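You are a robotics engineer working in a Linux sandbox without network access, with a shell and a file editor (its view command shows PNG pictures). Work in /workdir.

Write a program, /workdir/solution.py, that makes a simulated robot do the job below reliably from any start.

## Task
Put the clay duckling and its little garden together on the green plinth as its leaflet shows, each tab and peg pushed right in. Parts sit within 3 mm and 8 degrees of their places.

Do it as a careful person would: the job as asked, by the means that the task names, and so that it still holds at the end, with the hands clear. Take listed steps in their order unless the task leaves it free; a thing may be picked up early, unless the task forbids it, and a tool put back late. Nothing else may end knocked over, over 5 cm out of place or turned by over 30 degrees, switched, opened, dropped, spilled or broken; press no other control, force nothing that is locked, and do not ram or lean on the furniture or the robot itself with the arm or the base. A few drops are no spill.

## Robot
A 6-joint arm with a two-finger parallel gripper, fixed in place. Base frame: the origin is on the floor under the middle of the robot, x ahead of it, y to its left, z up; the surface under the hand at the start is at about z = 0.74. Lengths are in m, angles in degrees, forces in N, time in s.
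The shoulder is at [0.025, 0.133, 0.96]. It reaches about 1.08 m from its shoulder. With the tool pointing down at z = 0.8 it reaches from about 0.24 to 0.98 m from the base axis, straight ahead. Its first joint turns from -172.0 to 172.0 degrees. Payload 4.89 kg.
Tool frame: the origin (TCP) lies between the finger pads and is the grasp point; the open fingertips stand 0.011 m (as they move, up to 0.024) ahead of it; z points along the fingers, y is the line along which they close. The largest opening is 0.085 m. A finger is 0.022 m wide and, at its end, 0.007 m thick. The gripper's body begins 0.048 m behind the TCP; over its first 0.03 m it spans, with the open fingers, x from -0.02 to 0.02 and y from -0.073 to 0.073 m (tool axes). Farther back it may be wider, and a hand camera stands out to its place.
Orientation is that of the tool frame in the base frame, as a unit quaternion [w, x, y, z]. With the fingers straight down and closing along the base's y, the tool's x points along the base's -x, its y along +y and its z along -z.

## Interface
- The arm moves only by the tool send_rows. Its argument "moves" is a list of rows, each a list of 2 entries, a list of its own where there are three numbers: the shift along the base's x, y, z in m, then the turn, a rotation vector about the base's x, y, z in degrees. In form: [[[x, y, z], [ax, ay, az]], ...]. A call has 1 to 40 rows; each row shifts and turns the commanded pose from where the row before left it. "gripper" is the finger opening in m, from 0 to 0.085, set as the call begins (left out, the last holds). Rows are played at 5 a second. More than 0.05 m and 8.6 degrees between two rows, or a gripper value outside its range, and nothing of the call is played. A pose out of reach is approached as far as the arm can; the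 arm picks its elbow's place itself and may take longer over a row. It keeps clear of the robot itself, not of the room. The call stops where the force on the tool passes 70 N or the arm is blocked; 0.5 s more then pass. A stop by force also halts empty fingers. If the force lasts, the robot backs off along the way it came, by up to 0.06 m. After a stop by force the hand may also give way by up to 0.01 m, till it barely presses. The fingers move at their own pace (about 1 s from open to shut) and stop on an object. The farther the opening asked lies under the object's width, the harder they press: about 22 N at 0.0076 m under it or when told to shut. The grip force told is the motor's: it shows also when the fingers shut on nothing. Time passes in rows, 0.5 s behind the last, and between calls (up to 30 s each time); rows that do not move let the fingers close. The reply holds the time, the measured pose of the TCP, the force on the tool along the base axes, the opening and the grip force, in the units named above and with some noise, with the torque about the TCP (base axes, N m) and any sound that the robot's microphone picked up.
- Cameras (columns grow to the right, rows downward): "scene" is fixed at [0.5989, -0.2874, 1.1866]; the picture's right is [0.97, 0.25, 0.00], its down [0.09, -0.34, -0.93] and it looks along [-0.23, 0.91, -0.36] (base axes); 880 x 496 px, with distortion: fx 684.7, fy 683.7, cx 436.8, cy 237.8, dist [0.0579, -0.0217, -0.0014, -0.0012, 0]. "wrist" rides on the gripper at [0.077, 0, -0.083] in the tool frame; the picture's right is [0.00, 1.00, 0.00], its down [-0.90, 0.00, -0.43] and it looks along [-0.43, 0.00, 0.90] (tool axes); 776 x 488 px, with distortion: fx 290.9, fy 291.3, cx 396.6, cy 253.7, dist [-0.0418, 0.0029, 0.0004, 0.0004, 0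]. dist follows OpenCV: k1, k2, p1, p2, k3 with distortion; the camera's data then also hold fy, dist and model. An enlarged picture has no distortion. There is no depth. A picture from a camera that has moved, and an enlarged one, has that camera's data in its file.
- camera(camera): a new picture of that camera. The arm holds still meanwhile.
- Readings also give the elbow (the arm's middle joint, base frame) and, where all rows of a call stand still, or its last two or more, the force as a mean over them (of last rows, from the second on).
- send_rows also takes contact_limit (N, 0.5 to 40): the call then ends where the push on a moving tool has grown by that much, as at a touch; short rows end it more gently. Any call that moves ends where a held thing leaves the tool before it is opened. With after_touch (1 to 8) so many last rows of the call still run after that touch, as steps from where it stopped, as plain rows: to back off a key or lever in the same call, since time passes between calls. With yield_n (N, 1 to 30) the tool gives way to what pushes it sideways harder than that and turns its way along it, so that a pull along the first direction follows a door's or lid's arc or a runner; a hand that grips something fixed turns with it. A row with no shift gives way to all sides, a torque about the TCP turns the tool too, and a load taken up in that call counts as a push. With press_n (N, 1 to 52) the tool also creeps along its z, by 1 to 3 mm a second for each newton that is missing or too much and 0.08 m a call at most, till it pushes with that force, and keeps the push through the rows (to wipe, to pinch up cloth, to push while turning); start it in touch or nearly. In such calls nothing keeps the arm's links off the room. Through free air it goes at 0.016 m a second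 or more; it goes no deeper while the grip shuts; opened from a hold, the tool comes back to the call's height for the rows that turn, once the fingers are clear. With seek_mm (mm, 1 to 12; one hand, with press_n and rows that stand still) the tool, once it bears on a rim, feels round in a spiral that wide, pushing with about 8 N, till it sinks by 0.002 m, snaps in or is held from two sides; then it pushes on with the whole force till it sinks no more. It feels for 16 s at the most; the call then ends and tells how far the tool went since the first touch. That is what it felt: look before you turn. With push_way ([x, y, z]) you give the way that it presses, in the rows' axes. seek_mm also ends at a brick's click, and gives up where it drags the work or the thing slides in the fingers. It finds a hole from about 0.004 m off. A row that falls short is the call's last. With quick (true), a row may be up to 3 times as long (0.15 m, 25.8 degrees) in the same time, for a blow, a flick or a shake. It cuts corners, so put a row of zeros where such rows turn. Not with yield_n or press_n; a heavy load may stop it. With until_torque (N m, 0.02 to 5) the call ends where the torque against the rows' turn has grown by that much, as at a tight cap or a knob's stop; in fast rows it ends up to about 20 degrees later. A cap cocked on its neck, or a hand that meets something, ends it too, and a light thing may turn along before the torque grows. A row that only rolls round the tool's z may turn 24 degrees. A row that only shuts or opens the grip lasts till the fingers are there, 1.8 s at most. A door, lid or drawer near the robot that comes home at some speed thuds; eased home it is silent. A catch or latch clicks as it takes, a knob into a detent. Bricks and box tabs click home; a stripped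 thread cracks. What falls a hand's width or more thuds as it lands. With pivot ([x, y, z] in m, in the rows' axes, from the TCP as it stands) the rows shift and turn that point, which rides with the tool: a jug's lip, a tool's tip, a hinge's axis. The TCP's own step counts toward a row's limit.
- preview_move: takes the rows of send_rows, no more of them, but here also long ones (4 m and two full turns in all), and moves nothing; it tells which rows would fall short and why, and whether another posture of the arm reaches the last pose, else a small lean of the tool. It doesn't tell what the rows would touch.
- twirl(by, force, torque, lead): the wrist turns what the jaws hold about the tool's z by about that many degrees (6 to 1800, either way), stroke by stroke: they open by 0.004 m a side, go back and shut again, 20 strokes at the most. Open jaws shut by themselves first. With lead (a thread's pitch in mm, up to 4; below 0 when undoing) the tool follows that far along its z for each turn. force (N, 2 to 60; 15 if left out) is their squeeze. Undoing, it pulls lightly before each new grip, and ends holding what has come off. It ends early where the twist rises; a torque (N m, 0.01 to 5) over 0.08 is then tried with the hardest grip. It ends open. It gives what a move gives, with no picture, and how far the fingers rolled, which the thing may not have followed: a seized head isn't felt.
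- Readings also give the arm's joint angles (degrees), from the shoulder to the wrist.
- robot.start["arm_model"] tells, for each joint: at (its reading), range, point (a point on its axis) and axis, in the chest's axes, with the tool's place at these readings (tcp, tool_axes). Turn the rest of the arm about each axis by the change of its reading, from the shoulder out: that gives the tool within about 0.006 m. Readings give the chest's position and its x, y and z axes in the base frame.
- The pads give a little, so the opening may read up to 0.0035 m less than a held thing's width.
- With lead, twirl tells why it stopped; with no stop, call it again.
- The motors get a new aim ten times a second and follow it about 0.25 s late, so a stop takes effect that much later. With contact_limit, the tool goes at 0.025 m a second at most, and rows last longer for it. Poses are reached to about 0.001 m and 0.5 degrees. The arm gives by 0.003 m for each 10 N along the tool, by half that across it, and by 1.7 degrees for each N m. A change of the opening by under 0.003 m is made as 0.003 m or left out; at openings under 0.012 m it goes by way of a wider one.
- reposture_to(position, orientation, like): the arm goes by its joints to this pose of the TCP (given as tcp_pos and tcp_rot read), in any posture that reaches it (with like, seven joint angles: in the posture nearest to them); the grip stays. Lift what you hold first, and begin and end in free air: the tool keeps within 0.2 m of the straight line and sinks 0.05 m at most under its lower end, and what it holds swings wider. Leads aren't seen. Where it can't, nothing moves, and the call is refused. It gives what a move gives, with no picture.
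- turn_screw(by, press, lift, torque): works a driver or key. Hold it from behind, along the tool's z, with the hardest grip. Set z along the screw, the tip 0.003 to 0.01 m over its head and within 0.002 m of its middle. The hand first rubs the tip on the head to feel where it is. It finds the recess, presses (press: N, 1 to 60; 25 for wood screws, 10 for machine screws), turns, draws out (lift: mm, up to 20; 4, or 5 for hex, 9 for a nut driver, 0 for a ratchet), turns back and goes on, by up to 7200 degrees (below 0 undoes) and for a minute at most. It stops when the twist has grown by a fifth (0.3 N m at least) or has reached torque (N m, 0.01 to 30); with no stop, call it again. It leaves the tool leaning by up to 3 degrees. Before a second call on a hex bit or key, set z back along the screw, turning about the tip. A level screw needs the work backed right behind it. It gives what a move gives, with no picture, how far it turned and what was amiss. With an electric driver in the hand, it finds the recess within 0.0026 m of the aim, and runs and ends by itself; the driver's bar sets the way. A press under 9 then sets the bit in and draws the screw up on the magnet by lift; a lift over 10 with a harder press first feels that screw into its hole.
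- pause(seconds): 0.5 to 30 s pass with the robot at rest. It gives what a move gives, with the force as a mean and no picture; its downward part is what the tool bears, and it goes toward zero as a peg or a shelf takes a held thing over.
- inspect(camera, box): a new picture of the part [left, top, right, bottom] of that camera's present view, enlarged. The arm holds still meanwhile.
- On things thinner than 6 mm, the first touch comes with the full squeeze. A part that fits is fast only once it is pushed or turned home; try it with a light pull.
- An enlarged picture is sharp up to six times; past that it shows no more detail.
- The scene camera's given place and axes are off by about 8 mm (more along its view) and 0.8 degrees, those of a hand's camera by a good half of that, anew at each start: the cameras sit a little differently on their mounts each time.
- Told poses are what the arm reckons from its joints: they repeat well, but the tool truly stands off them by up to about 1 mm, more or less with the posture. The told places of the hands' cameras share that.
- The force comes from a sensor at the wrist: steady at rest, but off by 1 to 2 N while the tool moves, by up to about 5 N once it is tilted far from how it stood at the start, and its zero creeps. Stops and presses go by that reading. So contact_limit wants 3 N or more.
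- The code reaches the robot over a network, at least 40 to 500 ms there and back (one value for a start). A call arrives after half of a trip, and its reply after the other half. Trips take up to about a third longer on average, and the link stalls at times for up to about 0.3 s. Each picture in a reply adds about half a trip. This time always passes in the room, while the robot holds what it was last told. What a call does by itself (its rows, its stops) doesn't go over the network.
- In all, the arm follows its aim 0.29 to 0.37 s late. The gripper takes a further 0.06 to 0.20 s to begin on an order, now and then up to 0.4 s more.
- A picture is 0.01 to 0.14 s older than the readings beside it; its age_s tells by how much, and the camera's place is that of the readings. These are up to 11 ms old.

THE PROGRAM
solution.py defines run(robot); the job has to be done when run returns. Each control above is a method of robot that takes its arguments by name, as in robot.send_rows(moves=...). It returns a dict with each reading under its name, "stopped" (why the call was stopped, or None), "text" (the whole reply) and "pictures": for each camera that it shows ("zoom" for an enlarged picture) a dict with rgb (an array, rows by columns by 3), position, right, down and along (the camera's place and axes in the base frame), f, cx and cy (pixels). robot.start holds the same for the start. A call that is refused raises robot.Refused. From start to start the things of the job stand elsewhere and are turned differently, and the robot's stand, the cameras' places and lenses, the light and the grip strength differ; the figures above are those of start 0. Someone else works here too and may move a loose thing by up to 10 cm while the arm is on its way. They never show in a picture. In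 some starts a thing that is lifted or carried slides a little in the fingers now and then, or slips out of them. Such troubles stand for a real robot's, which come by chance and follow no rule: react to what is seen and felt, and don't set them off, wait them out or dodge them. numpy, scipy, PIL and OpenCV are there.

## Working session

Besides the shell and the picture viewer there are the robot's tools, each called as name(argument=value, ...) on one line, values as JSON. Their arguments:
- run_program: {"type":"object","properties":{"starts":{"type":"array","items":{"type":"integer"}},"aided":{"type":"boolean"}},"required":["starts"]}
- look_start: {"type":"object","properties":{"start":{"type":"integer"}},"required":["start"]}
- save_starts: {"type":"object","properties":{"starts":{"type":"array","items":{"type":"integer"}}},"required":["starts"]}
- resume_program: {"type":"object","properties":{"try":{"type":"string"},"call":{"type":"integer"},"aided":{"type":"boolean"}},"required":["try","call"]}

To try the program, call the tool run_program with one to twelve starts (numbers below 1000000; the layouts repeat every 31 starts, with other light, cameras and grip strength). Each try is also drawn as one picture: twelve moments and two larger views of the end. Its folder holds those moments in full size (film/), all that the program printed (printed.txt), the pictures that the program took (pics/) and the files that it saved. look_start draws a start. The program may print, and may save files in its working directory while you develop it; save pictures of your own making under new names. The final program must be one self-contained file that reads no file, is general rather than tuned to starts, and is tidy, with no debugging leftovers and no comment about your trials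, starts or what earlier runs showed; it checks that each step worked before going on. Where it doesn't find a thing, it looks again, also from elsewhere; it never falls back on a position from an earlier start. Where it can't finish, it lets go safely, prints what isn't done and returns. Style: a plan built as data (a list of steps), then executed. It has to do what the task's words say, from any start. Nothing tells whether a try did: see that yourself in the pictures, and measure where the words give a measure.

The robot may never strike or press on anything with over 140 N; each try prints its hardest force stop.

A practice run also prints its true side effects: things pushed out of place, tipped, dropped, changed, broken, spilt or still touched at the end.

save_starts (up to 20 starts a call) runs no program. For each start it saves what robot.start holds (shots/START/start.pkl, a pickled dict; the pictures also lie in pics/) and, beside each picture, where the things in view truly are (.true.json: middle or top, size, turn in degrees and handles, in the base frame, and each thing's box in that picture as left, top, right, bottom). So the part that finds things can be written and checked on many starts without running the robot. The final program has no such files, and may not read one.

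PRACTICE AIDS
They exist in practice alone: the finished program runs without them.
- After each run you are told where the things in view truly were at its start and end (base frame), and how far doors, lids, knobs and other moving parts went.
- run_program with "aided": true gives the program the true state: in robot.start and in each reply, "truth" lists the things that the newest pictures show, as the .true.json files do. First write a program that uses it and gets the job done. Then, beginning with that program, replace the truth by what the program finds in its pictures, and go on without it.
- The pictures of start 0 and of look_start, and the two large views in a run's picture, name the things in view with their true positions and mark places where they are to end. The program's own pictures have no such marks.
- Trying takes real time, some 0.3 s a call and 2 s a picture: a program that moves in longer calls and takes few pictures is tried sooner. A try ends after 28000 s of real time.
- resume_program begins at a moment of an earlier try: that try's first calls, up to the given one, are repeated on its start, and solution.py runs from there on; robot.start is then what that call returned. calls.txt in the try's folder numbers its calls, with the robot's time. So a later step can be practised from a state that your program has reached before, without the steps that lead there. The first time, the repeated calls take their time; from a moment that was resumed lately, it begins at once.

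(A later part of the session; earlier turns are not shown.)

```bash
cd /workdir && cat src/g_room.py src/h_arm.py src/i_shop.py
```

```text
# ---------------------------------------------------------------- what stands in the way

BRUSH = 1.3 * MM  # flat tops count as lower by this, since the fingertips may brush them


def box_gap(points, low, high):
    """How far points lie outside a box (negative inside)."""
    x, y, z = (np.maximum(low[..., k] - points[..., k], points[..., k] - high[..., k]) for k in range(3))
    outside = np.sqrt(np.maximum(x, 0) ** 2 + np.maximum(y, 0) ** 2 + np.maximum(z, 0) ** 2)
    return outside + np.minimum(np.maximum(np.maximum(x, y), z), 0)


def moved(balls, T):
    centres = apply(T, balls[:, :3])
    return np.concatenate([centres, np.broadcast_to(balls[:, 3:], (*centres.shape[:-1], 1))], -1)


def rim(T, low, high, spacing):
    """Balls of no size along the upper and the upright edges of a box."""
    top = np.array([[low[0], low[1], high[2]], [high[0], low[1], high[2]], high, [low[0], high[1], high[2]]])
    lines = list(zip(top, np.roll(top, 1, 0))) + [(p, [p[0], p[1], low[2]]) for p in top]
    points = np.vstack([np.linspace(a, b, int(np.linalg.norm(b - a) / spacing) + 1, endpoint=False) for a, b in lines])
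    return np.c_[apply(T, points), np.zeros(len(points))]


class Obstacles:
    """Boxes (pose, low corner, high corner) and balls above a level, and how far the robot keeps from them."""
    FAR = 25 * MM

    def __init__(self, level, boxes, balls):
        self.level, self.balls = level, np.vstack(balls)
        self.boxes = [(inv(T), low, high) for T, low, high in boxes]

    def near(self, points, reach):
        """The balls that may lie within reach of any of the points."""
        low, high = points.reshape(-1, 3).min(0), points.reshape(-1, 3).max(0)
        return self.balls[box_gap(self.balls[:, :3], low, high) < reach + self.balls[:, 3] + self.FAR]

    def from_boxes(self, points, radii=0):
        gap = np.minimum((points[..., 2] - radii).min(1) - self.level, self.FAR)
        for back, low, high in self.boxes:
            gap = np.minimum(gap, (box_gap(apply(back, points), low, high) - radii).min(1))
        return gap

    def from_balls(self, balls):
        """The least gap for each row of balls."""
        gap = self.from_boxes(balls[..., :3], balls[..., 3])
        for ball in balls.swapaxes(0, 1):
            others = self.near(ball[:, :3], ball[:, 3].max())
            if len(others):
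                gap = np.minimum(gap, (cdist(ball[:, :3], others[:, :3]) - others[:, 3]).min(1) - ball[:, 3])
        return gap

    def gap(self, T, opening, slack=0.0, sweep=0.0, held=None):
        """The least gap round the robot at each tool pose; negative where it collides or doesn't reach.

        The fingers stand wider by the slack, the hand is swept back along its z, and held balls ride with it.
        """
        opening = np.broadcast_to(opening, len(T))
        boxes = hand_boxes(opening + slack, fingertip(opening))
        boxes[..., 0, 2] -= sweep
        q = joints_for(T)
        points = apply(T, corners(boxes).reshape(len(T), 16 * boxes.shape[1], 3))
        gap = np.where(spare_range(q) > 0, points[..., 2].min(1) - self.level, -1)
        free = np.flatnonzero(gap > 0)
        for rows in (free[k:k + 400] for k in range(0, len(free), 400)):
            arm = ARM_BALLS[:, :4] @ posture(q[rows])[1]
            balls = [moved(HAND_BALLS, T[rows]), np.dstack([arm, np.tile(ARM_BALLS[:, 4], (len(rows), 1))])]
            balls += [] if held is None else [moved(held, T[rows])]
            least = np.minimum(self.from_boxes(points[rows]), self.from_balls(np.hstack(balls)))
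            for k in range(boxes.shape[1]):
                others = self.near(points[rows].reshape(len(rows), 2, -1, 8, 3)[:, :, k], 0)
                if len(others):
                    local = apply(inv(T[rows]), others[:, :3]).astype(np.float32)
                    local[..., 1] = abs(local[..., 1])
                    low, high = boxes[rows, k, :, None].astype(np.float32).swapaxes(0, 1)
                    least = np.minimum(least, (box_gap(local, low, high) - others[:, 3]).min(1))
            gap[rows] = least
        return gap


# ---------------------------------------------------------------- moving the arm

class Setback(Exception):
    """Something didn't go as planned; the step is begun anew."""


def straight(A, B, stride):
    """The poses along a straight line from A to B, without A."""
    turning = rotvec(B[:3, :3] @ A[:3, :3].T)
    count = int(max(np.linalg.norm((B - A)[:3, 3]) / stride, np.degrees(np.linalg.norm(turning)) / 7.5) + 0.999)
    return [pose(Rotation.from_rotvec(turning * t).as_matrix() @ A[:3, :3], (A + t * (B - A))[:3, 3])
            for t in np.linspace(0, 1, max(count, 1) + 1)[1:]]


def swung(A, B):
    """The poses from A to B, without A, with all joints turning evenly."""
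    ends = joints_for(np.array([A, B]))
    fine = posture(np.linspace(*ends, 60))[0]
    turning = Rotation.from_matrix(fine[1:, :3, :3] @ fine[:-1, :3, :3].swapaxes(1, 2)).magnitude()
    effort = np.maximum(np.linalg.norm(np.diff(fine[:, :3, 3], axis=0), axis=1) / 0.04, np.degrees(turning) / 7.8)
    shares = np.interp(np.linspace(0, effort.sum(), int(effort.sum()) + 2), np.r_[0, np.cumsum(effort)],
                       np.linspace(0, 1, 60))
    return list(posture(ends[0] + np.outer(shares, ends[1] - ends[0]))[0][1:-1]) + [B]


def route(A, B, obstacles, hub, opening, held=None):
    """A path from A to B that keeps clear of the obstacles: up and toward the hub, across, and down."""
    def via(T, height, pull):
        at = T[:3, 3] + pull * (hub - T[:3, 3]) * [1, 1, 0]
        return pose(T[:3, :3], [at[0], at[1], max(at[2], obstacles.level + height)])

    ends = obstacles.gap(np.array([A, B]), opening, held=held)
    best, choice = -6 * MM, None
    options = sorted(itertools.product((0.11, 0.15, 0.19, 0.24, 0.31), (0, 0.15, 0.4, 0.9), (0, 0.15, 0.4, 0.9)),
                     key=lambda o: o[0] + 0.2 * (o[1] + o[2]))
    for height, pull_out, pull_in in options:
        first, second = via(A, height, pull_out), via(B, height, pull_in)
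        if spare_range(joints_for(np.array([first, second]))).min() <= 0:
            continue
        path = straight(A, first, 0.025) + swung(first, second) + [second] + straight(second, B, 0.025)
        poses = np.array([A] + path)
        poses = np.array([T for a, b in zip(poses, poses[1:]) for T in straight(a, b, 0.014)])
        from_ends = cdist(poses[:, :3, 3], [A[:3, 3], B[:3, 3]])
        needed = np.minimum(14 * MM, (ends + 0.1 * from_ends).min(1) - 1.5 * MM)
        gaps = obstacles.gap(poses, opening, held=held)
        low = (poses[:, 2, 3] < obstacles.level + 0.085) & (from_ends.min(1) > 0.09)
        spare = (gaps - needed).min() - 4 * MM * low.any()
        if spare >= 0:
            return path
        if spare > best and gaps.min() > min(ends.min() - MM, 2 * MM):
            best, choice = spare, path
    return choice


class Arm:
    """Plays paths on the robot.  The aim is the pose last commanded, the pose the one last read,
    and the tare the force that was read in free air.
    """

    def __init__(self, robot):
        self.robot = robot
        self.read(robot.start)
        self.aim, self.tare = self.pose, self.force

    def read(self, reply):
        self.pose = pose(Rotation.from_quat(np.roll(reply['tcp_rot'], -1)).as_matrix(), reply['tcp_pos'])
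        self.force = np.array(reply.get('mean force', reply['force']))
        self.opening, self.stopped = reply['opening'], reply['stopped']

    def play(self, path, touching=False, **options):
        """Follows the poses and comes to rest; tells whether nothing stopped it."""
        path = [self.aim] + list(path) + [path[-1]] * 2
        rows = [[(b - a)[:3, 3].tolist(), np.degrees(rotvec(b[:3, :3] @ a[:3, :3].T)).tolist()]
                for a, b in zip(path, path[1:])]
        for k in range(0, len(rows), 40):
            self.read(self.robot.send_rows(moves=rows[k:k + 40], **options))
            if self.stopped:
                self.aim = self.pose
                return False
        error = self.pose @ inv(path[-1])
        self.aim = path[-1]
        if not touching:
            self.aim = pose(Rotation.from_rotvec(0.3 * rotvec(error)).as_matrix() @ self.aim[:3, :3],
                            (0.7 * self.aim + 0.3 * self.pose)[:3, 3])
        return True

    def line(self, T, stride=0.02, **options):
        return self.play(straight(self.aim, T, stride), **options)

    def grip(self, opening):
        self.read(self.robot.send_rows(moves=[[[0, 0, 0], [0, 0, 0]]], gripper=float(np.clip(opening, 0, 0.085))))


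# ---------------------------------------------------------------- the workplace as the robot knows it

def gaze(target, directions, distance, rights):
    """Tool poses whose camera sees the target from those directions, a little above the fingers."""
    own = frames(Y, LENS[:3, :3] @ [0, -0.18, 1], LENS[:3, 3])
    return frames(rights, -directions, target + directions * distance) @ inv(own)


class Workplace:
    """Keeps track of where everything is, moves the arm through it and looks at it."""
    SURVEY = [(0.26, -0.17), (0.26, 0.09), (0.02, 0.09), (-0.21, 0.11), (-0.21, -0.16), (0.02, -0.17)]

    def __init__(self, robot):
        self.robot, self.arm = robot, Arm(robot)
        self.mounts, self.gains = {'wrist': np.eye(4), 'scene': np.eye(4)}, {'wrist': 1.0, 'scene': 1.0}
        self.scene_pose = View(robot.start['pictures']['scene']).told
        self.mat = self.leaflet = self.plinth = self.held = self.hold = None
        self.blocks, self.built, self.loose = [], [], []

    # ------------------------------------------------------------ moving

    def obstacles(self, but=()):
        boxes = [(self.mat.pose, *corners) for corners in FURNITURE]
        balls = [rim(*box, 0.015) for box in [(T, [low[0], low[1], 0], high * [0.6, 1, 1]) for T, low, high in boxes[2:4]]]
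        if self.plinth is None:
            boxes += [(self.mat.pose, np.array([-1, -0.35, -1]), np.array([1, 1, 0.13])),
                      (self.mat.pose, np.array([-0.25, 0.2, -1]), np.array([1, 1, 0.28]))]
            return Obstacles(TABLE, boxes, balls)
        sheet = (self.leaflet.pose, np.array([-0.212, -0.003, -0.01]), np.array([0.212, 0.12, 0.303]))
        slabs = [(t.pose, t.part.shape.corners[0].min(0), t.part.shape.corners[0].max(0) - BRUSH * Z)
                 for t in [self.plinth, *self.blocks]]
        post = np.array([[x, 10, z, 4.6] for x in (-2.2, 2.2) for z in range(24, POST_TOP - 1, 5)]) * MM
        balls += [rim(sheet[0] @ turn(X, 90), [-0.212, -0.01, -0.1], [0.212, 0.303, 0.003], 0.012)]
        balls += [rim(*slab, 0.006) for slab in slabs] + [moved(post, self.plinth.pose)]
        balls += [moved(t.part.beads + [0, 0, 0, 0 if t.near else MM], t.pose)
                  for t in self.built + self.loose if t not in but]
        return Obstacles(TABLE - BRUSH, boxes + [sheet] + slabs, balls)

    def held_beads(self):
        return None if self.held is None else moved(self.held.part.beads, self.hold)

    def go(self, T, opening=None):
        """Takes the tool to a pose by a free path, with the fingers set on the way."""
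        widest = max(self.arm.opening, opening or 0)
        hub = apply(self.mat.pose, np.array([0.08, -0.28, 0]))
        path = route(self.arm.aim, T, self.obstacles(), hub, widest, self.held_beads())
        if path is None:
            raise Setback('no free path')
        if not self.arm.play(path, **({} if opening is None else {'gripper': opening})):
            raise Setback(f'the arm was stopped: {self.arm.stopped}')

    # ------------------------------------------------------------ looking

    def hand(self):
        opening = self.arm.opening
        pieces = [*corners(hand_boxes(opening - 1.5 * MM, fingertip(opening) + MM)) / MM,
                  prism((80, 80, -330), (80, 80, -95))]
        return Thing(Part('hand', 'dark', [('dark', piece) for piece in pieces]), self.arm.pose)

    def picture(self, camera, point=None, half=None):
        """A new view; given a point, enlarged to show half a picture's height (m) round it."""
        start = self.robot.start['pictures'][camera]
        size = np.array(start['rgb'].shape[1::-1])
        low, high = np.zeros(2), size
        if point is not None:
            told = self.arm.pose @ LENS if camera == 'wrist' else self.scene_pose
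            local = apply(inv(told @ self.mounts[camera]), point)
            extent = np.clip(half / local[2] * start['f'] * size / size[1], size / 14, size / 2)
            middle = np.clip(local[:2] / local[2] * start['f'] + [start['cx'], start['cy']], extent, size - extent)
            low, high = middle - extent, middle + extent
        box = np.clip([low, high], 0, size).round(1).ravel().tolist()
        picture = self.robot.inspect(camera=camera, box=box)['pictures']['zoom']
        view = View(picture, self.mounts[camera], self.gains[camera], (0.3 if camera == 'wrist' else 0.8) * MM)
        view.hand = self.hand()
        if self.held is not None:
            self.held.pose = self.arm.pose @ self.hold
        self.screen([view])
        return view

    def screen(self, views):
        """Tells the views what may hide things, and which of their pixels show open ground."""
        fixed = [t for t in [self.leaflet, self.plinth, *self.blocks, self.held] if t is not None]
        for view in views:
            view.screens = [view.hand, *fixed, *self.built, *self.loose]
            if self.leaflet is not None:
                pixels = np.stack(np.meshgrid(*[np.arange(1.5, n, 4) for n in view.size]), -1)
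                floor = view.on_level(pixels, TABLE).reshape(-1, 3)
                free = box_gap(apply(inv(self.mat.pose), floor), *WORK_AREA) < 0
                for thing in [view.hand, self.leaflet, *self.built, *self.loose]:
                    free[free] = ~thing.hides(view.eye, floor[free])
                free = cv2.erode(free.reshape(pixels.shape[:2]).astype(np.uint8), np.ones((3, 3)))
                view.ground = cv2.resize(free, tuple(view.size), interpolation=cv2.INTER_NEAREST) > 0

    def view_from_near(self, target, distance, half=None, tilt=20, others=(), but=None, turned=False):
        """Goes where the hand's camera sees the target well and unlike the other views, and takes a picture."""
        tilts, azimuths, rolls = np.reshape(np.meshgrid([1, 12, 24, 36, 48], range(0, 360, 24), range(0, 360, 24)), (3, -1))
        directions = heading(azimuths) * np.sin(np.radians(tilts))[:, None] + np.outer(np.cos(np.radians(tilts)), Z)
        T = gaze(target, directions, distance, heading(rolls))
        q = joints_for(T)
        gap = self.obstacles().gap(T, 0.085, held=self.held_beads())
        cost = abs(tilts - tilt) / 40 + np.nan_to_num(abs(q - joints_for(self.arm.aim)).max(1)) / 200
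        cost += np.where((gap > 12 * MM) & (spare_range(q) > 4), 0, 100) + np.maximum(1 - spare_range(q) / 15, 0)
        for view in others:
            cost += 2.5 * np.maximum(1 - np.degrees(np.arccos(directions @ unit(view.eye - target) * 0.999)) / 48, 0)
            cost += turned * np.maximum(T[:, :3, 1] @ view.pose[:3, 0], 0) * 3
        if self.plinth is not None:
            ring = target + 12 * MM * np.vstack([heading(np.arange(0, 360, 60)), 0 * Z])
            for direction in np.unique(directions, axis=0):
                eye = target + distance * direction
                behind = ring - np.outer((ring[:, 2] - TABLE) / direction[2], direction) + 8 * MM * (ring - target) / 0.012
                bad = self.leaflet.hides(eye, behind) | (box_gap(apply(inv(self.mat.pose), behind), *WORK_AREA) > 0)
                hidden = np.any([t.hides(eye, ring) for t in [self.leaflet, self.plinth, *self.blocks, *self.built,
                                                             *self.loose] if t is not but], axis=0)
                cost[(directions == direction).all(1)] += 2 * hidden.mean() + 1.5 * bad.mean()
        if cost.min() >= 100:
            raise Setback('no place to look from')
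        self.go(T[cost.argmin()], None if self.held else 0.085)
        return self.picture('wrist', None if half is None else target, half)

    def find_mat(self):
        """Finds the mat from where the arm stands, then again from above it."""
        def seen_in(views, cell):
            mat = locate(MAT, views, np.zeros(3), 1.3, cell)
            if mat.score > 0.12:
                self.mat = Thing(MAT, mat.pose @ turn(Z, 180 * (mat.pose[:3, 1] @ mat.pose[:3, 3] < 0)))
            return mat.score > 0.12

        for _ in range(4):
            if seen_in([self.picture('scene'), self.picture('wrist')], 8 * MM):
                above = [self.view_from_near(apply(self.mat.pose, np.array([0.05, -0.05, 0])), 0.44, tilt=0)]
                self.balance('wrist', above)
                if seen_in(above, 6 * MM):
                    return fit([self.mat], [UPRIGHT], above, (20, 12, 8, 5, 3))
            else:
                at = self.arm.aim[:3, 3]
                self.arm.line(shift(0.04 * Z - 0.15 * at * [1, 1, 0]) @ turn(Z, 20, at) @ self.arm.aim)
        raise Setback('the mat is not to be seen')

    def balance(self, camera, views):
        """Sets a camera's colours by the bare wood in front of the mat."""
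        wood = apply(self.mat.pose, np.array([[x, y, 0] for x in np.arange(-0.28, 0.5, 0.02) for y in (-0.2, -0.26, -0.32)]))
        samples = np.vstack([view.colours(view.project(wood)[None])[0][view.shows(view.project(wood))] for view in views])
        samples = samples[likeness(hue_of(samples), PAINT_NAMES.index('wood')) > 0.3]
        if len(samples) > 20:
            gain = np.float32([147, 111, 73]) / np.median(samples / samples.sum(1)[:, None], 0) / np.median(samples.sum(1))
            self.gains[camera] *= gain
            for view in views:
                view.rgb *= gain

    def find_fixtures(self, views):
        """Finds the mat, the leaflet, the blocks and the plinth."""
        fit([self.mat], [UPRIGHT], views, (30, 20, 10, 5, 3, 2))
        guesses = [Thing(LEAFLET, self.mat.pose @ shift([x, 0.165, 0]) @ LEAN) for x in np.arange(-0.02, 0.24, 0.03)]
        for guess in guesses:
            fit([guess], [(30, 2, 2)], views[:4], (20, 14, 9, 5, 3))
        self.leaflet = max(guesses, key=lambda guess: guess.score)
        self.screen(views)
        blocks = [locate(block, views, self.mat.middle - 0.1 * self.mat.pose[:3, 0], 0.36, 4 * MM) for block in BLOCKS]
        self.blocks = blocks
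        plinth = locate(PLINTH, views, self.mat.middle, 0.4, 4 * MM)
        guesses = [Thing(PLINTH, plinth.pose @ turn(Z, a)) for a in (0, 180)]
        for guess in blocks + guesses:
            fit([guess], [UPRIGHT], views, (8, 5, 3, 2, 1.5))
        plinth = max(guesses, key=lambda guess: guess.score)
        if plinth.score < 0.3:
            raise Setback('the plinth is not to be seen')
        self.move_plinth(plinth)
        self.screen(views)

    def move_plinth(self, found):
        for thing in self.built:
            thing.pose = found.pose @ inv(self.plinth.pose) @ thing.pose
        self.plinth = self.plinth or found
        self.plinth.pose, self.plinth.score = found.pose, found.score

    def calibrate(self, views):
        """Corrects the mounts of both cameras against the plinth and the other fixtures."""
        near = []
        for _ in range(4):
            near.append(self.view_from_near(self.plinth.middle - 0.03 * Z, 0.3, 0.1, 30, near, self.plinth, True))
        fixtures = [self.plinth, self.mat, *self.blocks]
        fit(fixtures, [(10, 0.1, 2)] * len(fixtures), views + near, (10, 7, 5, 3, 2, 1.5, 1, 0.8), mount=(6, 0.6, 0.6))
        self.mounts['wrist'] = near[0].mount
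        scene = [self.picture('scene')]
        self.balance('scene', scene)
        fit([self.mat], [STILL], scene, (45, 35, 25, 18, 12, 8), mount=(10, 0.8, 0.8))
        self.mounts['scene'] = scene[0].mount
        scene.append(self.picture('scene', self.plinth.middle, 0.1))
        fit(fixtures, [STILL] * len(fixtures), scene, (10, 7, 5, 3, 2, 1.5, 1), mount=(8, 0.5, 0.5))
        self.mounts['scene'] = scene[0].mount

    def survey(self, shifted=0.0):
        """Looks over the whole table from above and notes everything on it anew."""
        first = self.plinth is None
        if first:
            self.find_mat()
        self.loose = []
        views = [self.view_from_near(apply(self.mat.pose, np.array([x + shifted, y - shifted, 0])), 0.36, tilt=0)
                 for x, y in self.SURVEY]
        if first:
            self.balance('wrist', views)
        self.find_fixtures(views)
        if first:
            self.take_stock(views, self.mat.middle, 1.0, 2)
            self.calibrate(views)
            self.loose = []
        self.take_stock(views, self.mat.middle, 1.0, 4)

    def take_stock(self, views, centre, radius, tries):
        """Finds and lists the loose parts within a radius of a point; those that the views can't show stay as noted."""
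        def showing(point):
            usable = [v for v in views if v.shows(v.project(point), 12) and not v.screened(point[None])[0]]
            return sorted(usable, key=lambda v: np.linalg.norm((v.eye - point)[:2]))[:3]

        def landing(view, pixel):
            low, high = (view.on_level(pixel, TABLE + height) for height in (14 * MM, 33 * MM))
            return high if any(t.hides(view.eye, low[None])[0] for t in [self.plinth, *self.blocks]) else low

        def add(paint, point, guesses=()):
            seen = showing(point)
            thing = identify(paint, seen, point, tries, guesses) if seen else None
            if thing is None:
                return
            thing.near = len(seen) > 1 and max(pixel_size(v, point) for v in seen) < 0.5 * MM
            if thing.score > (0.3 if thing.near else 0.2) and not any(
                    other.part.shape.depth(apply(inv(other.pose), thing.middle[None]))[0] < 0
                    for other in self.loose + self.built):
                found.append(thing)
                self.loose.append(thing)
                self.screen(views)

        former, found = [t for t in self.loose if np.linalg.norm((t.middle - centre)[:2]) < radius], []
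        self.loose = [t for t in self.loose if t not in former]
        self.screen(views)
        for thing in sorted(former, key=lambda t: -t.part.shape.radius):
            if len(showing(thing.middle)) < 2:
                self.loose.append(thing)
                self.screen(views)
            else:
                add(thing.part.paint, thing.middle, [thing])
        for paint in dict.fromkeys(part.paint for part in sorted(LOOSE_PARTS, key=lambda p: -p.shape.radius)):
            tried = []
            while True:
                spots = [(area * pixel_size(view, point) ** 2 * view.rays(at)[2] ** 2, point) for view in views
                         for at, area in blots(view, paint) for point in [landing(view, at)]
                         if np.linalg.norm((point - centre)[:2]) < radius
                         and all(np.linalg.norm(point - other) > 8 * MM for other in tried)]
                if not spots:
                    break
                tried.append(max(spots, key=lambda spot: spot[0])[1])
                add(paint, tried[-1])
        return found

    def look_closely(self, thing):
        views = []
        for _ in range(2):
            views.append(self.view_from_near(thing.middle, 0.21, 0.075, 24, views, thing))
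        return self.take_stock(views, thing.middle, 0.06, 6)

    def find(self, part):
        """A loose part of that kind, freshly seen from near.  If it isn't where it was, the table is searched again."""
        for shifted in (None, 0.0, 0.04, -0.04):
            if shifted is not None:
                self.survey(shifted)
            suspects = [t for t in self.loose if t.part is part or (shifted is not None and t.part.paint == part.paint)]
            for suspect in sorted(suspects, key=lambda t: (t.part is not part, -t.score)):
                found = [t for t in self.look_closely(suspect) if t.part is part and t.score > 0.42]
                if found:
                    return min(found, key=lambda t: np.linalg.norm(t.middle - suspect.middle))
        raise Setback(f'no {part.name} is to be seen')
```

```bash
cd /workdir && cat src/j_grasp.py src/k_build.py
```

```text
# ---------------------------------------------------------------- choosing a grip

# The tool's pose in the part's frame, the width gripped, how much wider the fingers come, the part's goal.
Grasp = namedtuple('Grasp', 'pose width slack goal cost')
PAD, STANDOFF, HOVER = 11 * MM, 35 * MM, 7 * MM
LETTING_GO = 4.5 * MM


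def short_of(value, enough, scale):
    return (np.maximum(enough - value, 0) / scale) ** 2


def pinches(thing):
    """Tool poses in the part's frame that pinch it across level lines or its own axes; their widths and costs."""
    points = thing.part.grip
    axes = np.vstack([heading(np.arange(0, 360, 7.5)) @ thing.pose[:3, :3], X, -X, Y, -Y])
    reach = axes @ points.T
    weights = [np.exp((side - side.max(1)[:, None]) / (0.3 * MM)) for side in (-reach, reach)]
    contacts = np.stack([w @ points / w.sum(1)[:, None] for w in weights], 1)
    skew = np.degrees(np.arccos(np.clip((unit(contacts[:, 1] - contacts[:, 0]) * axes).sum(1), -1, 1)))
    down = -thing.pose[2, :3]
    usable = np.flatnonzero((skew < 20) & (abs(axes @ down) < 0.8))
    k, lean, across, deep = map(np.ravel, np.meshgrid(usable, np.radians(np.arange(-67.5, 68, 7.5)),
                                                      np.array([-7.6, -6.4, -4, 0, 4, 6.4, 7.6]) * MM,
                                                      np.array([3.2, 4.3, 6, 10]) * MM))
    y, width, middle = axes[k], np.ptp(reach, axis=1)[k], contacts[k].mean(1)
    level = unit(np.cross(y, down))
    z = np.cos(lean)[:, None] * np.cross(level, y) + np.sin(lean)[:, None] * level
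    G = frames(y, z, middle - z * (fingertip(width) - deep)[:, None] - np.cross(y, z) * across[:, None])
    touch = (contacts[k] - G[:, None, :3, 3]) @ G[:, :3, :3]
    margins = np.array([fingertip(width)[:, None] - touch[..., 2], PAD - abs(touch[..., 0])]).min(2)
    cost = short_of(margins, 6 * MM, 1.8 * MM).sum(0) + (skew[k] / 12) ** 2 + 10 * abs(across)
    firm = margins.min(0) > 2 * MM
    return G[firm], width[firm], cost[firm]


def awkwardness(T):
    """The cost of tool poses for their lean and for joints near their ends."""
    spare = spare_range(joints_for(T))
    return np.where(spare > 3, 1.2 * (1 + T[:, 2, 2]) + short_of(spare, 15, 8), np.inf)


def tightness(gap):
    return np.where(gap > 0.4 * MM, short_of(gap, 3.5 * MM, 2 * MM), np.inf)


def picks(thing, obstacles):
    """The pinches that can take the thing from where it lies: poses, widths, slacks and costs."""
    G, width, cost = pinches(thing)
    T = thing.pose @ G
    cost = cost + np.maximum(awkwardness(T), awkwardness(T @ shift(-STANDOFF * Z)))
    tight = np.full((2, len(T)), np.inf)
    slacks = np.array([4.5, 9]) * MM
    own = Obstacles(0, [], [moved(np.pad(thing.part.spots[0][:150], ((0, 0), (0, 1))), thing.pose)])
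    rows = np.flatnonzero(cost < np.inf)
    for k, slack in enumerate(slacks):
        tight[k, rows] = tightness(obstacles.gap(T[rows], width[rows], slack, STANDOFF)) + 0.7 * (k == 0)
        rows = rows[tight[k, rows] < np.inf]
    cost = cost + tight.min(0)
    rows = np.flatnonzero(cost < np.inf)
    rows = rows[own.gap(T[rows], width[rows], 0, STANDOFF) > -0.8 * MM]
    return G[rows], width[rows], slacks[tight.argmin(0)[rows]], cost[rows]


def best_grasp(picked, goals, surcharges, depth, obstacles, allowance=0.0):
    """The cheapest of the picks for putting the part at one of the goals, coming from so far out along its z."""
    G, width, slack, cost = picked
    best, surcharges = Grasp(None, 0, 0, None, np.inf), np.broadcast_to(surcharges, len(goals))
    kinds = np.unique(goals[:, 2].round(5), axis=0, return_inverse=True)[1]
    for alike in sorted((np.flatnonzero(kinds == k) for k in set(kinds)), key=lambda j: surcharges[j].min()):
        if not len(G) or surcharges[alike].min() + cost.min() > best.cost:
            break
        low = tightness(hand_bottom(goals[alike[0]] @ G, width, LETTING_GO) - obstacles.level + allowance)
        usable = np.flatnonzero(cost + low + surcharges[alike].min() < best.cost)
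        bounds = np.array([(cost + low)[usable] + surcharges[j] + awkwardness(goals[j] @ G[usable]) for j in alike])
        order = np.argsort(bounds, axis=None)[:min((bounds < best.cost).sum(), 40000)]
        for start in range(0, len(order), 400):
            j, k = np.unravel_index(order[start:start + 400], bounds.shape)
            total, j, k = bounds[j, k], alike[j], usable[k]
            if total[0] + 0.1 > best.cost:
                break
            total += tightness(obstacles.gap(goals[j] @ G[k], width[k], LETTING_GO, STANDOFF) + allowance) - low[k]
            free = total < np.inf
            before = (goals[j] @ shift((depth + HOVER) * Z) @ G[k])[free]
            total[free] += tightness(obstacles.gap(before, width[k][free]) + allowance - 1.5 * MM) + 0.2 * awkwardness(before)
            if total.min() < best.cost:
                j, k = j[total.argmin()], k[total.argmin()]
                best = Grasp(G[k], width[k], slack[k], goals[j], total.min())
    return None if best.pose is None else best


# ---------------------------------------------------------------- handling the parts

def lying(part, attitude, spot):
    """The part's pose in that attitude, with its middle over a spot and its lowest point on the table."""
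    T = pose(attitude[:3, :3])
    middle = apply(T, part.shape.middle)
    return shift([spot[0] - middle[0], spot[1] - middle[1], TABLE - apply(T, part.shape.points)[:, 2].min()]) @ T


class Builder(Workplace):
    """Carries out steps: finds the part, takes it, grips it anew if need be, sets it in and checks its seat."""
    ATTEMPTS = 6
    PIVOTS = [np.eye(4)] + [turn(Y, a) for a in (-30, -14, 14, 30)] + [turn(a, b) for a in (X, Z) for b in (-14, 14)]

    def __init__(self, robot):
        super().__init__(robot)
        self.width = self.lay_up = None

    def host(self, step):
        return next(t for t in [self.plinth, *self.built] if t.part is step.host)

    def goals(self, step):
        return self.host(step).pose @ step.seat @ step.part.turns

    def seat_error(self, step, thing):
        """How far the part stands out of its seat, how far beside it (m), and by what angle it is turned."""
        seat = self.goals(step)[0]
        x, y, z = apply(inv(seat), thing.pose[:3, 3])
        return z, np.hypot(x, y), step.part.turn_between(thing.pose, seat)

    # ------------------------------------------------------------ planning

    def clearings(self, thing):
        """The three roomiest spots on the table."""
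        grid = np.array([[x, y, 0] for x in np.arange(-0.16, 0.29, 0.04) for y in np.arange(-0.3, 0.01, 0.04)])
        spots = apply(self.mat.pose, grid)
        balls = self.obstacles([thing]).balls
        room = (cdist(spots[:, :2], balls[:, :2]) - balls[:, 3]).min(1)
        room[np.any([t.part.shape.depth(apply(inv(t.pose), spots + MM * Z)) < 0 for t in [self.plinth, *self.blocks]], 0)] = 0
        merit, chosen = np.minimum(room, 0.13) - 0.1 * np.linalg.norm(grid - [0.08, -0.16, 0], axis=1), []
        for _ in range(3):
            chosen.append(spots[merit.argmax()])
            merit[np.linalg.norm(spots - chosen[-1], axis=1) < 0.06] -= 0.03
        return chosen

    def onward_costs(self, step, laid, obstacles):
        """For poses of the step's part on the table that differ only in place and heading: the cost of going on."""
        picked = [picks(Thing(step.part, T), obstacles) for T in laid[:24:6]]
        grasp = best_grasp([*map(np.concatenate, zip(*picked))], self.goals(step), 0, step.depth, obstacles)
        if grasp is None:
            return np.full(len(laid), 40.0)
        T = laid @ grasp.pose
        gap = obstacles.gap(T, grasp.width, grasp.slack, STANDOFF)
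        costs = awkwardness(T) + awkwardness(T @ shift(-STANDOFF * Z)) + tightness(gap)
        return np.minimum(grasp.cost + costs - min(costs.min(), 40), 40)

    def stages(self, thing, up, step):
        """Poses for laying down a part that lay with that side up, and what each costs from there on."""
        part, obstacles, spots = thing.part, self.obstacles([thing]), self.clearings(thing)
        rests = [min(part.turns[:, :3, :3] @ rest, key=lambda r: angle(r, up)) for rest in part.rests]
        goals, costs = [], []
        for rest in [up] + [rest for rest in rests if angle(rest, up) > 8 and part is step.part]:
            laid = np.array([lying(part, turn(Z, yaw) @ align(rest, Z), spot) for spot in spots for yaw in range(0, 360, 15)])
            onward = self.onward_costs(step, laid, obstacles) if part is step.part else np.zeros(len(laid))
            for short in [0] + [a for a in (15, 30, 45, 60) if a < angle(rest, up) - 30]:
                tipped = turn(np.cross(up, rest), short) if short else np.eye(4)
                poses = np.array([lying(part, T @ tipped, apply(T, part.shape.middle)) for T in laid])
                for drop in (0, 3, 8):
                    goals.append(shift(drop * MM * Z) @ poses)
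                    costs.append(onward + drop / 2 + short / 4 + 1.5 * (rest is not up))
        return np.concatenate(goals), np.concatenate(costs)

    def choose(self, thing, step):
        """What to take next and how: the part for its seat, or for laying it more handily, or a part in its way."""
        obstacles = self.obstacles([thing])
        picked = picks(thing, obstacles)
        options = [best_grasp(picked, self.goals(step), 0, step.depth, obstacles)] if thing.part is step.part else []
        if len(picked[0]) and not any(grasp and grasp.cost < 3.5 for grasp in options):
            options.append(best_grasp(picked, *self.stages(thing, thing.pose[2, :3], step), 0, obstacles))
        return min(filter(None, options), key=lambda grasp: grasp.cost, default=None)

    def as_held(self, goals, surcharges, depth):
        """The best of the goals for the part as it sits in the hand."""
        held = np.array([inv(self.hold)]), np.array([self.width]), np.zeros(1), np.zeros(1)
        return best_grasp(held, goals, surcharges, depth, self.obstacles(), allowance=MM)

    # ------------------------------------------------------------ taking and laying down

    def feel(self, direction, way, limit, stride=1.5 * MM):
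        """Moves in short steps, yielding sideways, till the push reaches the limit (N); tells how far it went."""
        start, gone = self.arm.pose[:3, 3], 0
        for _ in range(int(3 * way / stride) + 6):
            force = self.arm.force - self.arm.tare
            push, gone = -force @ direction, (self.arm.pose[:3, 3] - start) @ direction
            side = force + push * direction
            if gone > way - 0.2 * MM or (push > limit and np.linalg.norm(side) < 0.3 * push):
                break
            ahead = min(stride, way - gone, max(limit + 2 - push, 0) * 0.3 * MM * stride / (1.5 * MM))
            ahead *= np.linalg.norm(side) < 3
            if not self.arm.line(shift(ahead * direction + 0.12 * MM * side) @ self.arm.aim, touching=True):
                raise Setback(f'the arm was stopped: {self.arm.stopped}')
        return gone

    def draw_back(self):
        self.arm.line(self.arm.aim @ shift(-STANDOFF * Z), 0.008)

    def take(self, thing, grasp, way_out):
        """Grips the part where a last look shows it, lifts it and sees how it sits in the hand."""
        T, noted = thing.pose @ grasp.pose, thing.middle
        self.go(T @ shift(-STANDOFF * Z), grasp.width + grasp.slack)
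        fit([thing], [(1, 2, 3)], [self.picture('wrist', noted, 0.045)], (3, 2, 1.5, 1, 0.7))
        if thing.score < 0.3 or np.linalg.norm(thing.middle - noted) > 3 * MM:
            raise Setback(f'the {thing.part.name} has been moved')
        T = shift((thing.middle - noted) * [1, 1, 0]) @ T
        self.arm.tare = self.arm.force
        self.arm.line(T @ shift(-1.5 * MM * Z), 0.004, contact_limit=4)
        if np.linalg.norm((self.arm.pose - T)[:3, 3]) > 4 * MM:
            self.draw_back()
            raise Setback(f'the fingers met something beside the {thing.part.name}')
        self.arm.line(T, touching=True)
        spare = hand_bottom(T[None], np.array([grasp.width]), grasp.slack)[0] - TABLE
        if spare < 2 * MM:
            self.feel(-Z, spare + 2.5 * MM, 1.2, MM)
            borne = (self.arm.force - self.arm.tare)[2]
            self.arm.line(shift((max(spare, 0) + 0.3 * MM * borne) * Z) @ self.arm.aim, touching=True)
        self.arm.grip(0)
        if not -6 * MM < self.arm.opening - grasp.width < 3 * MM:
            self.arm.grip(grasp.width + grasp.slack)
            self.draw_back()
            raise Setback(f'the fingers missed the {thing.part.name}')
        self.loose.remove(thing)
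        self.held, self.hold, self.lay_up = thing, inv(self.arm.pose) @ thing.pose, thing.pose[2, :3]
        self.width = max(grasp.width, self.arm.opening)
        lifts = [shift(way) @ self.arm.aim for way in way_out or (0.03 * Z, -STANDOFF * T[:3, 2])]
        gaps = self.obstacles().gap(np.array(lifts), self.width, held=self.held_beads())
        if not self.arm.line(lifts[np.minimum(gaps, 6 * MM).argmax()], 0.006):
            raise Setback(f'the arm was stopped: {self.arm.stopped}')
        self.see_hold([self.picture('wrist', apply(self.arm.pose @ self.hold, thing.part.shape.middle), 0.045)])

    def see_hold(self, views):
        """Finds the held part in the views, even if it has turned or slid in the fingers."""
        held, trials = self.held, []
        for pivot in self.PIVOTS:
            held.pose = self.arm.pose @ pivot @ self.hold
            fit([held], [(2, 10, 10)], views, (4, 3, 2, 1.5, 1, 0.7))
            trials.append((held.evidence * (1 if trials else 1.08), held.score, held.pose))
        _, held.score, held.pose = max(trials, key=lambda trial: trial[0])
        self.hold = inv(self.arm.pose) @ held.pose

    def let_go(self):
        """Opens the fingers a little and draws them back; gives the part."""
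        thing, self.held = self.held, None
        thing.pose = self.arm.pose @ self.hold
        self.arm.grip(self.width + LETTING_GO)
        self.draw_back()
        return thing

    def lay_down(self, step):
        """Lays the held part on a free spot, in the way that suits the step best."""
        grasp = self.as_held(*self.stages(self.held, self.lay_up, step), 0)
        if grasp is None:
            raise Setback(f'no place to lay the {self.held.part.name}')
        T = grasp.goal @ grasp.pose
        self.go(shift(0.025 * Z) @ T)
        self.arm.tare = self.arm.force
        self.arm.line(shift(3 * MM * Z) @ T, 0.004, contact_limit=4)
        self.feel(-Z, (self.arm.pose - T)[2, 3] + 0.5 * MM, 1.0)
        self.loose.append(self.let_go())

    # ------------------------------------------------------------ setting in

    def sight(self, point):
        """Views of a point on the model from both cameras, with the plinth's pose brought up to date."""
        views = [self.picture('wrist', point, 0.06), self.picture('scene', point, 0.09)]
        found = Thing(PLINTH, self.plinth.pose)
        for view in views:
            view.screens.remove(self.plinth)
        fit([found], [(1.5, 0.05, 1)], views, (4, 3, 2, 1.2, 0.8))
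        if found.score < 0.3:
            self.plinth.score = 0
            raise Setback('the plinth has been moved')
        self.move_plinth(found)
        self.screen(views)
        return views

    def compare(self, thing, step, views):
        """Fits a part and its host together."""
        host = self.host(step)
        fit([thing, host], [(1.5, 6, 6), (0.5, 0.05, 0.3) if host is self.plinth else (1, 0.5, 3)], views,
            (2, 1.5, 1, 0.7, 0.6))

    def aim(self, step, distance):
        """The tool's pose that holds the part so far before its hole."""
        goal = min(self.goals(step), key=lambda goal: turn_between(goal, self.arm.pose @ self.hold))
        if step.part.round:
            attitude = self.arm.pose @ self.hold
            goal = pose((align(attitude[:3, 2], goal[:3, 2]) @ attitude)[:3, :3], goal[:3, 3])
        return goal @ shift((step.depth + distance) * Z) @ inv(self.hold)

    def set_in(self, step, grasp):
        """Lines the held part up with its hole by sight and feels it in, down to its seat."""
        self.go(grasp.goal @ shift((step.depth + 0.022) * Z) @ grasp.pose)
        for distance in (5 * MM, 2 * MM):
            views = self.sight(apply(self.arm.pose @ self.hold, np.zeros(3)))
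            self.see_hold(views)
            self.compare(self.held, step, views)
            self.hold = inv(self.arm.pose) @ self.held.pose
            if self.as_held(self.goals(step), 0, step.depth) is None:
                raise Setback(f'the {step.part.name} has turned in the fingers')
            self.arm.line(self.aim(step, distance), 0.004, contact_limit=4)
        self.arm.tare = self.arm.force
        inward = -self.goals(step)[0][:3, 2]
        way = step.depth + 2 * MM
        gone = self.feel(inward, min(way, 0.012), 7)
        if way > 0.02 and gone > 0.011:
            gone += self.feel(inward, way - gone - 3 * MM, 7, 5 * MM)
        if gone > min(way, 0.012) - 2 * MM:
            gone += self.feel(inward, way - gone + 3 * MM, 8)
        if gone < way - 2.5 * MM:
            self.arm.line(shift(-(gone + 0.01) * inward) @ self.arm.aim, 0.004)
            raise Setback(f'the {step.part.name} does not go in')

    def seated(self, step, thing):
        out, beside, turned = self.seat_error(step, thing)
        return thing.score > 0.3 and out < 2 * MM and beside < 2.2 * MM and turned < 7

    def attempt(self, step):
        """Does one move toward the step's end; tells whether the part now sits."""
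        if self.held is None:
            thing = self.find(step.part)
            if self.seated(step, thing):
                self.loose.remove(thing)
                self.built.append(thing)
                return True
            out, beside, _ = self.seat_error(step, thing)
            stuck = out < step.depth and beside < 4 * MM
            grasp = self.choose(thing, step)
            if grasp is None:
                raise Setback(f'the {thing.part.name} cannot be gripped')
            self.take(thing, grasp, [(step.depth - out + 0.015) * self.goals(step)[0][:3, 2]] if stuck else [])
        grasp = self.as_held(self.goals(step), 0, step.depth) if self.held.part is step.part else None
        if grasp is None:
            self.lay_down(step)
            return False
        self.set_in(step, grasp)
        thing = self.let_go()
        self.loose.append(thing)
        self.compare(thing, step, self.sight(thing.middle))
        if not self.seated(step, thing):
            raise Setback(f'the {step.part.name} does not sit right')
        self.loose.remove(thing)
        self.built.append(thing)
        return True

    def carry_out(self, step):
        for _ in range(self.ATTEMPTS):
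            try:
                if self.attempt(step):
                    return
            except Setback as setback:
                print(f'{step.name}: {setback}')
                self.recover(step)
        raise Setback(f'the {step.name} could not be set in')

    def recover(self, step):
        """Takes note of a part that has left the fingers and of a plinth that has been moved."""
        self.arm.play([self.arm.aim] * 3)
        if self.held is not None and self.arm.opening < 4 * MM:
            self.held = None
            self.arm.line(shift(0.03 * Z) @ self.arm.aim)
            self.survey()
        elif self.plinth.score == 0:
            if self.held is not None:
                self.lay_down(step)
            self.survey()
```

```bash
cd /workdir && cat dev/harness.py dev/main.py dev/cfg.py dev/build.py dev/show.py dev/rr.py dev/ed.py; cat /tmp/q.py
```

```text
# ================================================================ development harness (not part of the final program)
import pickle as _pk, builtins as _b, traceback as _tb, time as _time
_log = open('log.txt', 'w', buffering=1)
def say(*a): _b.print(*a, file=_log)
np.set_printoptions(precision=2, suppress=True, linewidth=200)
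class Rec:
    def __init__(s, robot):
        s.r, s.f, s.n, s.t, s.truth = robot, open('rec.pkl', 'wb'), 0, 0, robot.start.get('truth')
        s.wall = {}
        s.start, s.Refused = robot.start, robot.Refused
        s.put('start', {}, dict(robot.start))
    def put(s, *x): _pk.dump(x, s.f); s.f.flush()
    def __getattr__(s, name):
        def call(**k):
            t0 = _time.time(); r = getattr(s.r, name)(**k); s.wall[name] = s.wall.get(name, 0) + _time.time() - t0; s.n += 1; s.t = r.get('t', s.t); s.truth = r.get('truth', s.truth); s.put(name, k, dict(r)); return r
        return call
def state(w):
    d = lambda t: None if t is None else (t.part.name, t.pose, t.score)
    return dict(mat=d(w.mat), leaflet=d(w.leaflet), plinth=d(w.plinth), held=d(w.held), blocks=[d(t) for t in w.blocks], built=[d(t) for t in w.built],
                loose=[d(t) for t in w.loose], mounts=dict(w.mounts), gains=copy.deepcopy(w.gains), tool=w.arm.pose, opening=w.arm.opening)


# ---- dev: logging wrappers, checkpoints, resume (config in /workdir/dev/cfg.py)
import os as _os
CFG = {}
exec(open('/workdir/dev/cfg.py').read(), CFG)
_P = {p.name: p for p in LOOSE_PARTS + BLOCKS + [PLINTH, MAT, LEAFLET]}
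def dump(w):
    d = lambda t: None if t is None else (t.part.name, t.pose, t.score, t.near)
    s = {k: d(getattr(w, k)) for k in ('mat', 'leaflet', 'plinth', 'held')}
    s.update({k: [d(t) for t in getattr(w, k)] for k in ('blocks', 'built', 'loose')})
    s['plain'] = copy.deepcopy({k: v for k, v in vars(w).items() if k not in s and k not in ('robot', 'arm')})
    s['arm'] = {k: v for k, v in vars(w.arm).items() if k != 'robot'}
    return s
def undump(w, s):
    def mk(d):
        if d is None: return None
        t = Thing(_P[d[0]], d[1]); t.score, t.near = d[2:]; return t
    for k in ('mat', 'leaflet', 'plinth', 'held'): setattr(w, k, mk(s[k]))
    for k in ('blocks', 'built', 'loose'): setattr(w, k, [mk(d) for d in s[k]])
    vars(w).update(s['plain']); vars(w.arm).update(s['arm'])
def vs_truth(w, t):
    c = [x for x in (w.robot.truth or []) if np.linalg.norm(t.middle - x['centre']) < .03 and t.part.name in x['name'] and not (t.part.name == 'hat' and 'bobble' in x['name'])]
    s = f"{t.part.name} s{t.score:.2f} t{angle(t.pose[:3, 2], Z):.1f} y{bearing(t.pose[:3, 0]):.1f}"
    if c:
        x = min(c, key=lambda x: np.linalg.norm(t.middle - x['centre'])); s += f" [e{((t.middle - x['centre']) * 1000).round(1)} t{x['tilt']} y{x['yaw']}]"
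    return s
def wrap(cls, name, after=None, before=None):
    if not hasattr(cls, name): return
    f = getattr(cls, name)
    def g(self, *a, **k):
        t0 = _time.process_time(); b = before(self, *a, **k) if before else None
        r = f(self, *a, **k)
        if after:
            m = after(self, r, b, *a, **k)
            if m: say(f"#{self.robot.n} t{self.robot.t:.0f} {name} ({_time.process_time() - t0:.1f}s) {m}")
        return r
    setattr(cls, name, g)
def _ck(w, step, *a):
    w.robot.put('state', step.name, (w.robot.n, dump(w))); say(f"#{w.robot.n} t{w.robot.t:.0f} == attempt {step.name}")
def _hd(A, B):
    d = inv(A[0]) @ B if False else B @ inv(A)
    return f"d{(B[:3, 3] - A[:3, 3]) * 1000} r{np.degrees(rotvec(d))}"
wrap(Builder, 'attempt', before=_ck)
wrap(Builder, 'survey', lambda w, r, b, *a: '; '.join(vs_truth(w, t) for t in [w.plinth] + w.loose))
wrap(Builder, 'look_closely', lambda w, r, b, *a: '; '.join(vs_truth(w, t) for t in r) or 'nothing')
wrap(Builder, 'choose', lambda w, g, b, t, *a: 'None' if g is None else f"cost {g.cost:.1f} w{g.width * 1000:.1f} lean {angle((t.pose @ g.pose)[:3, 2], -Z):.0f}>{angle((g.goal @ g.pose)[:3, 2], -Z):.0f} goal z{g.goal[2, 3]:.3f} t{angle(g.goal[:3, 2], Z):.0f}")
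wrap(Builder, 'as_held', lambda w, g, b, *a: 'None' if g is None else f"cost {g.cost:.1f}")
wrap(Builder, 'take', lambda w, r, b, *a: f"opening {w.arm.opening * 1000:.1f}")
wrap(Builder, 'see_hold', lambda w, r, b, *a, **k: vs_truth(w, w.held) + ' ' + _hd(b, w.hold), lambda w, *a, **k: w.hold)
wrap(Builder, 'sight', lambda w, r, b, *a, **k: vs_truth(w, w.plinth) + ' ' + _hd(b, w.plinth.pose), lambda w, *a, **k: w.plinth.pose)
wrap(Builder, 'compare', lambda w, r, b, t, st, *a: vs_truth(w, t) + ' | ' + vs_truth(w, w.host(st)) + ' err %.1f %.1f %.1f' % tuple(np.array(w.seat_error(st, t)) * [1000, 1000, 1]) + f" sd{np.sqrt(np.diag(t.doubt))[:3] * 1000}")
wrap(Builder, 'lay_down', lambda w, r, b, *a: vs_truth(w, w.loose[-1]))
def _f0(w, d, *a, **k): w.arm.trace = (d, w.arm.pose[:3, 3], [])
def _f1(w, r, b, *a, **k):
    tr = w.arm.trace[2]; w.arm.trace = None; return f"gone {r * 1000:.1f}/{a[1] * 1000:.1f}: " + ' '.join(tr)
wrap(Builder, 'feel', _f1, _f0)
def _play(a, r, b, *x, **k):
    tr = getattr(a, 'trace', None)
    if tr:
        f = a.force - a.tare; p = -f @ tr[0]; tr[2].append(f"{(a.pose[:3, 3] - tr[1]) @ tr[0] * 1000:.1f}:{p:.1f}/{np.linalg.norm(f + p * tr[0]):.1f}")
    if not r: return f'STOPPED {a.stopped}'
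wrap(Arm, 'play', _play)
def print(*a): say('PRINT', *a)

def run(robot):
    r = Rec(robot); steps = PLAN
    if CFG.get('resume'):
        d, n = CFG['resume']
        with open(f'/workdir/runs/{d}/rec.pkl', 'rb') as f:
            while True:
                x = _pk.load(f)
                if x[0] == 'start': r.start = x[2]; r.put(*x)
                if x[0] == 'state' and x[2][0] == n: break
        w = Builder(r); undump(w, x[2][1]); r.n = n; steps = PLAN[[s.name for s in PLAN].index(x[1]):]
    try:
        if not CFG.get('resume'):
            w = Builder(r); w.survey()
        for step in steps:
            if step.name in CFG.get('skip', ()): continue
            w.carry_out(step)
            if step.name == CFG.get('last'): break
        if CFG.get('then'): exec(CFG['then'], dict(globals(), w=w, r=r))
        say('END ok')
    except Exception:
        say(_tb.format_exc())
    say('wall', r.wall, 'cpu', _time.process_time(), 'rss', __import__('resource').getrusage(0).ru_maxrss // 1000)
    r.put('state', 'end', (r.n, dump(w)))
last='egg'
import sys,glob,os
# build.py [extra files...] : concatenates src/*.py (up to the given prefix with -u X) and extras into solution.py
a=sys.argv[1:]; upto='~'
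if a and a[0]=='-u': upto=a[1]+'~'; a=a[2:]
fs=[f for f in sorted(glob.glob('/workdir/src/*.py')) if os.path.basename(f)<upto]+a
open('/workdir/solution.py','w').write(''.join(open(f).read() for f in fs))
# show.py RUN a b : calls a..b of a run, pictures to /tmp/a.png
import sys; sys.path.insert(0,'/workdir/dev')
from tools import *
import numpy as np,cv2
d,a,b=sys.argv[1],int(sys.argv[2]),int(sys.argv[3]); n=0; ims=[]; first=True
for r in records(d):
    if r[0]=='state' and first and isinstance(r[2],tuple): n=r[2][0]
    if r[0] in('start','state'): continue
    n+=1; first=False
    if a<=n<=b:
        x=r[2]
        if r[0]=='inspect':
            im=np.ascontiguousarray(x['pictures']['zoom']['rgb'][:,:,::-1]); im=((im/255)**.7*255).astype(np.uint8); cv2.putText(im,str(n),(5,25),0,.9,(0,255,255),2); ims.append(im)
        elif '-q' not in sys.argv:
            m=np.array(r[1]['moves']); print(n,x['t'],len(m),(m[:,0].sum(0)*1000).round(1),{k:v for k,v in r[1].items() if k!='moves'},'pos',x['tcp_pos'],'F',x.get('mean force',x['force']),'T',x['wrist_torque'],'op',x['opening'],x['finger_force'],x['stopped'] or '',[l for l in x['text'].split('\n') if 'sound' in l or 'hear' in l] or '')
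if ims: montage(ims,'/tmp/a.png',2 if len(ims)<5 else 3,(776,488) if len(ims)<5 else (620,390))
# offline access to a recorded run: R=Run('012_start0'); w=R.at(n) builder with the state of the last checkpoint <= n, arm as at call n; R.view(w,n)
import sys,time,json; sys.path.insert(0,'/workdir/dev')
from tools import *
import mock
g=loadall(); globals().update(g); np.set_printoptions(precision=2,suppress=True,linewidth=200)
_m=open('/workdir/dev/main.py').read(); exec(_m[_m.index('_P = '):_m.index('def vs_truth')])
class Run:
    def __init__(s,d,pics=True):
        s.calls={}; s.states=[]; n=0; first=True
        for r in records(d):
            if r[0]=='start': s.start=r[2]; continue
            if r[0]=='state':
                s.states.append((r[2][0],r[1],r[2][1]))
                if first: n=r[2][0]
                continue
            n+=1; first=False
            if not pics: r[2].pop('pictures',None)
            s.calls[n]=r
    def at(s,n):
        m=mock.Mock(0); m.start=s.start; w=Builder(m); undump(w,([x for x in s.states if x[0]<=n] or s.states[:1])[-1][2]); s.arm(w,n); return w
    def arm(s,w,n):
        k=[k for k in s.calls if k<=n and 'tcp_pos' in s.calls[k][2]]
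        if k: w.arm.read(s.calls[max(k)][2]); w.arm.aim=w.arm.pose
    def view(s,w,n):
        s.arm(w,n); cam=s.calls[n][1]['camera']; keep=w.robot.__dict__.get('inspect'); w.robot.inspect=lambda **k:s.calls[n][2]
        return w.picture(cam)
    def truth(s,n): return s.calls[n][2].get('truth')
def sub(p,*pairs):
    p=p if p.startswith('/') else '/workdir/src/'+p; s=open(p).read()
    for a,b in zip(pairs[::2],pairs[1::2]):
        assert s.count(a)==1,(p,a,s.count(a)); s=s.replace(a,b)
    open(p,'w').write(s)
def between(p,a,b,new):
    p=p if p.startswith('/') else '/workdir/src/'+p; s=open(p).read(); i=s.index(a); j=s.index(b,i+1) if b else len(s)
    open(p,'w').write(s[:i]+new+s[j:])
import sys; sys.path.insert(0,'/workdir/dev')
from rr import *
def desc(x,G):
    if G is None: return None
    return f"cost {G.cost:.1f} lean {angle((x.pose@G.pose)[:3,2],-Z):.0f}>{angle((G.goal@G.pose)[:3,2],-Z):.0f} goal t{angle(G.goal[:3,2],Z):.0f} low {(lowest(Thing(x.part,G.goal))-TABLE)*1000:.0f} spare {(hand_bottom((x.pose@G.pose)[None],np.array([G.width]),G.slack)[0]-TABLE)*1000:.1f} y{G.pose[:3,1]}"
if __name__=='__main__':
  for d,n in (('012_start0',26),('012_start9',26)):
    w=Run(d,False).at(n)
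    for t in w.loose: t.near=True
    for st in PLAN:
        c=[t for t in w.loose if t.part is st.part and t.score>.3]; x=c[0]; t0=time.time(); G=w.choose(x,st)
        print(st.name,round(angle(x.pose[:3,2],Z)),desc(x,G),round(time.time()-t0,1),flush=True); w.loose.remove(x)
        if st.part is FOOT:
            for up in FOOT.rests:
                y=Thing(FOOT,lying(FOOT,turn(Z,100)@align(up,Z),w.clearings(x)[0])); t0=time.time(); print('    ',up,desc(y,w.choose(y,st)),round(time.time()-t0,1))
        b=Thing(st.part,w.goals(st)[0]); b.near=True; w.built.append(b)
```

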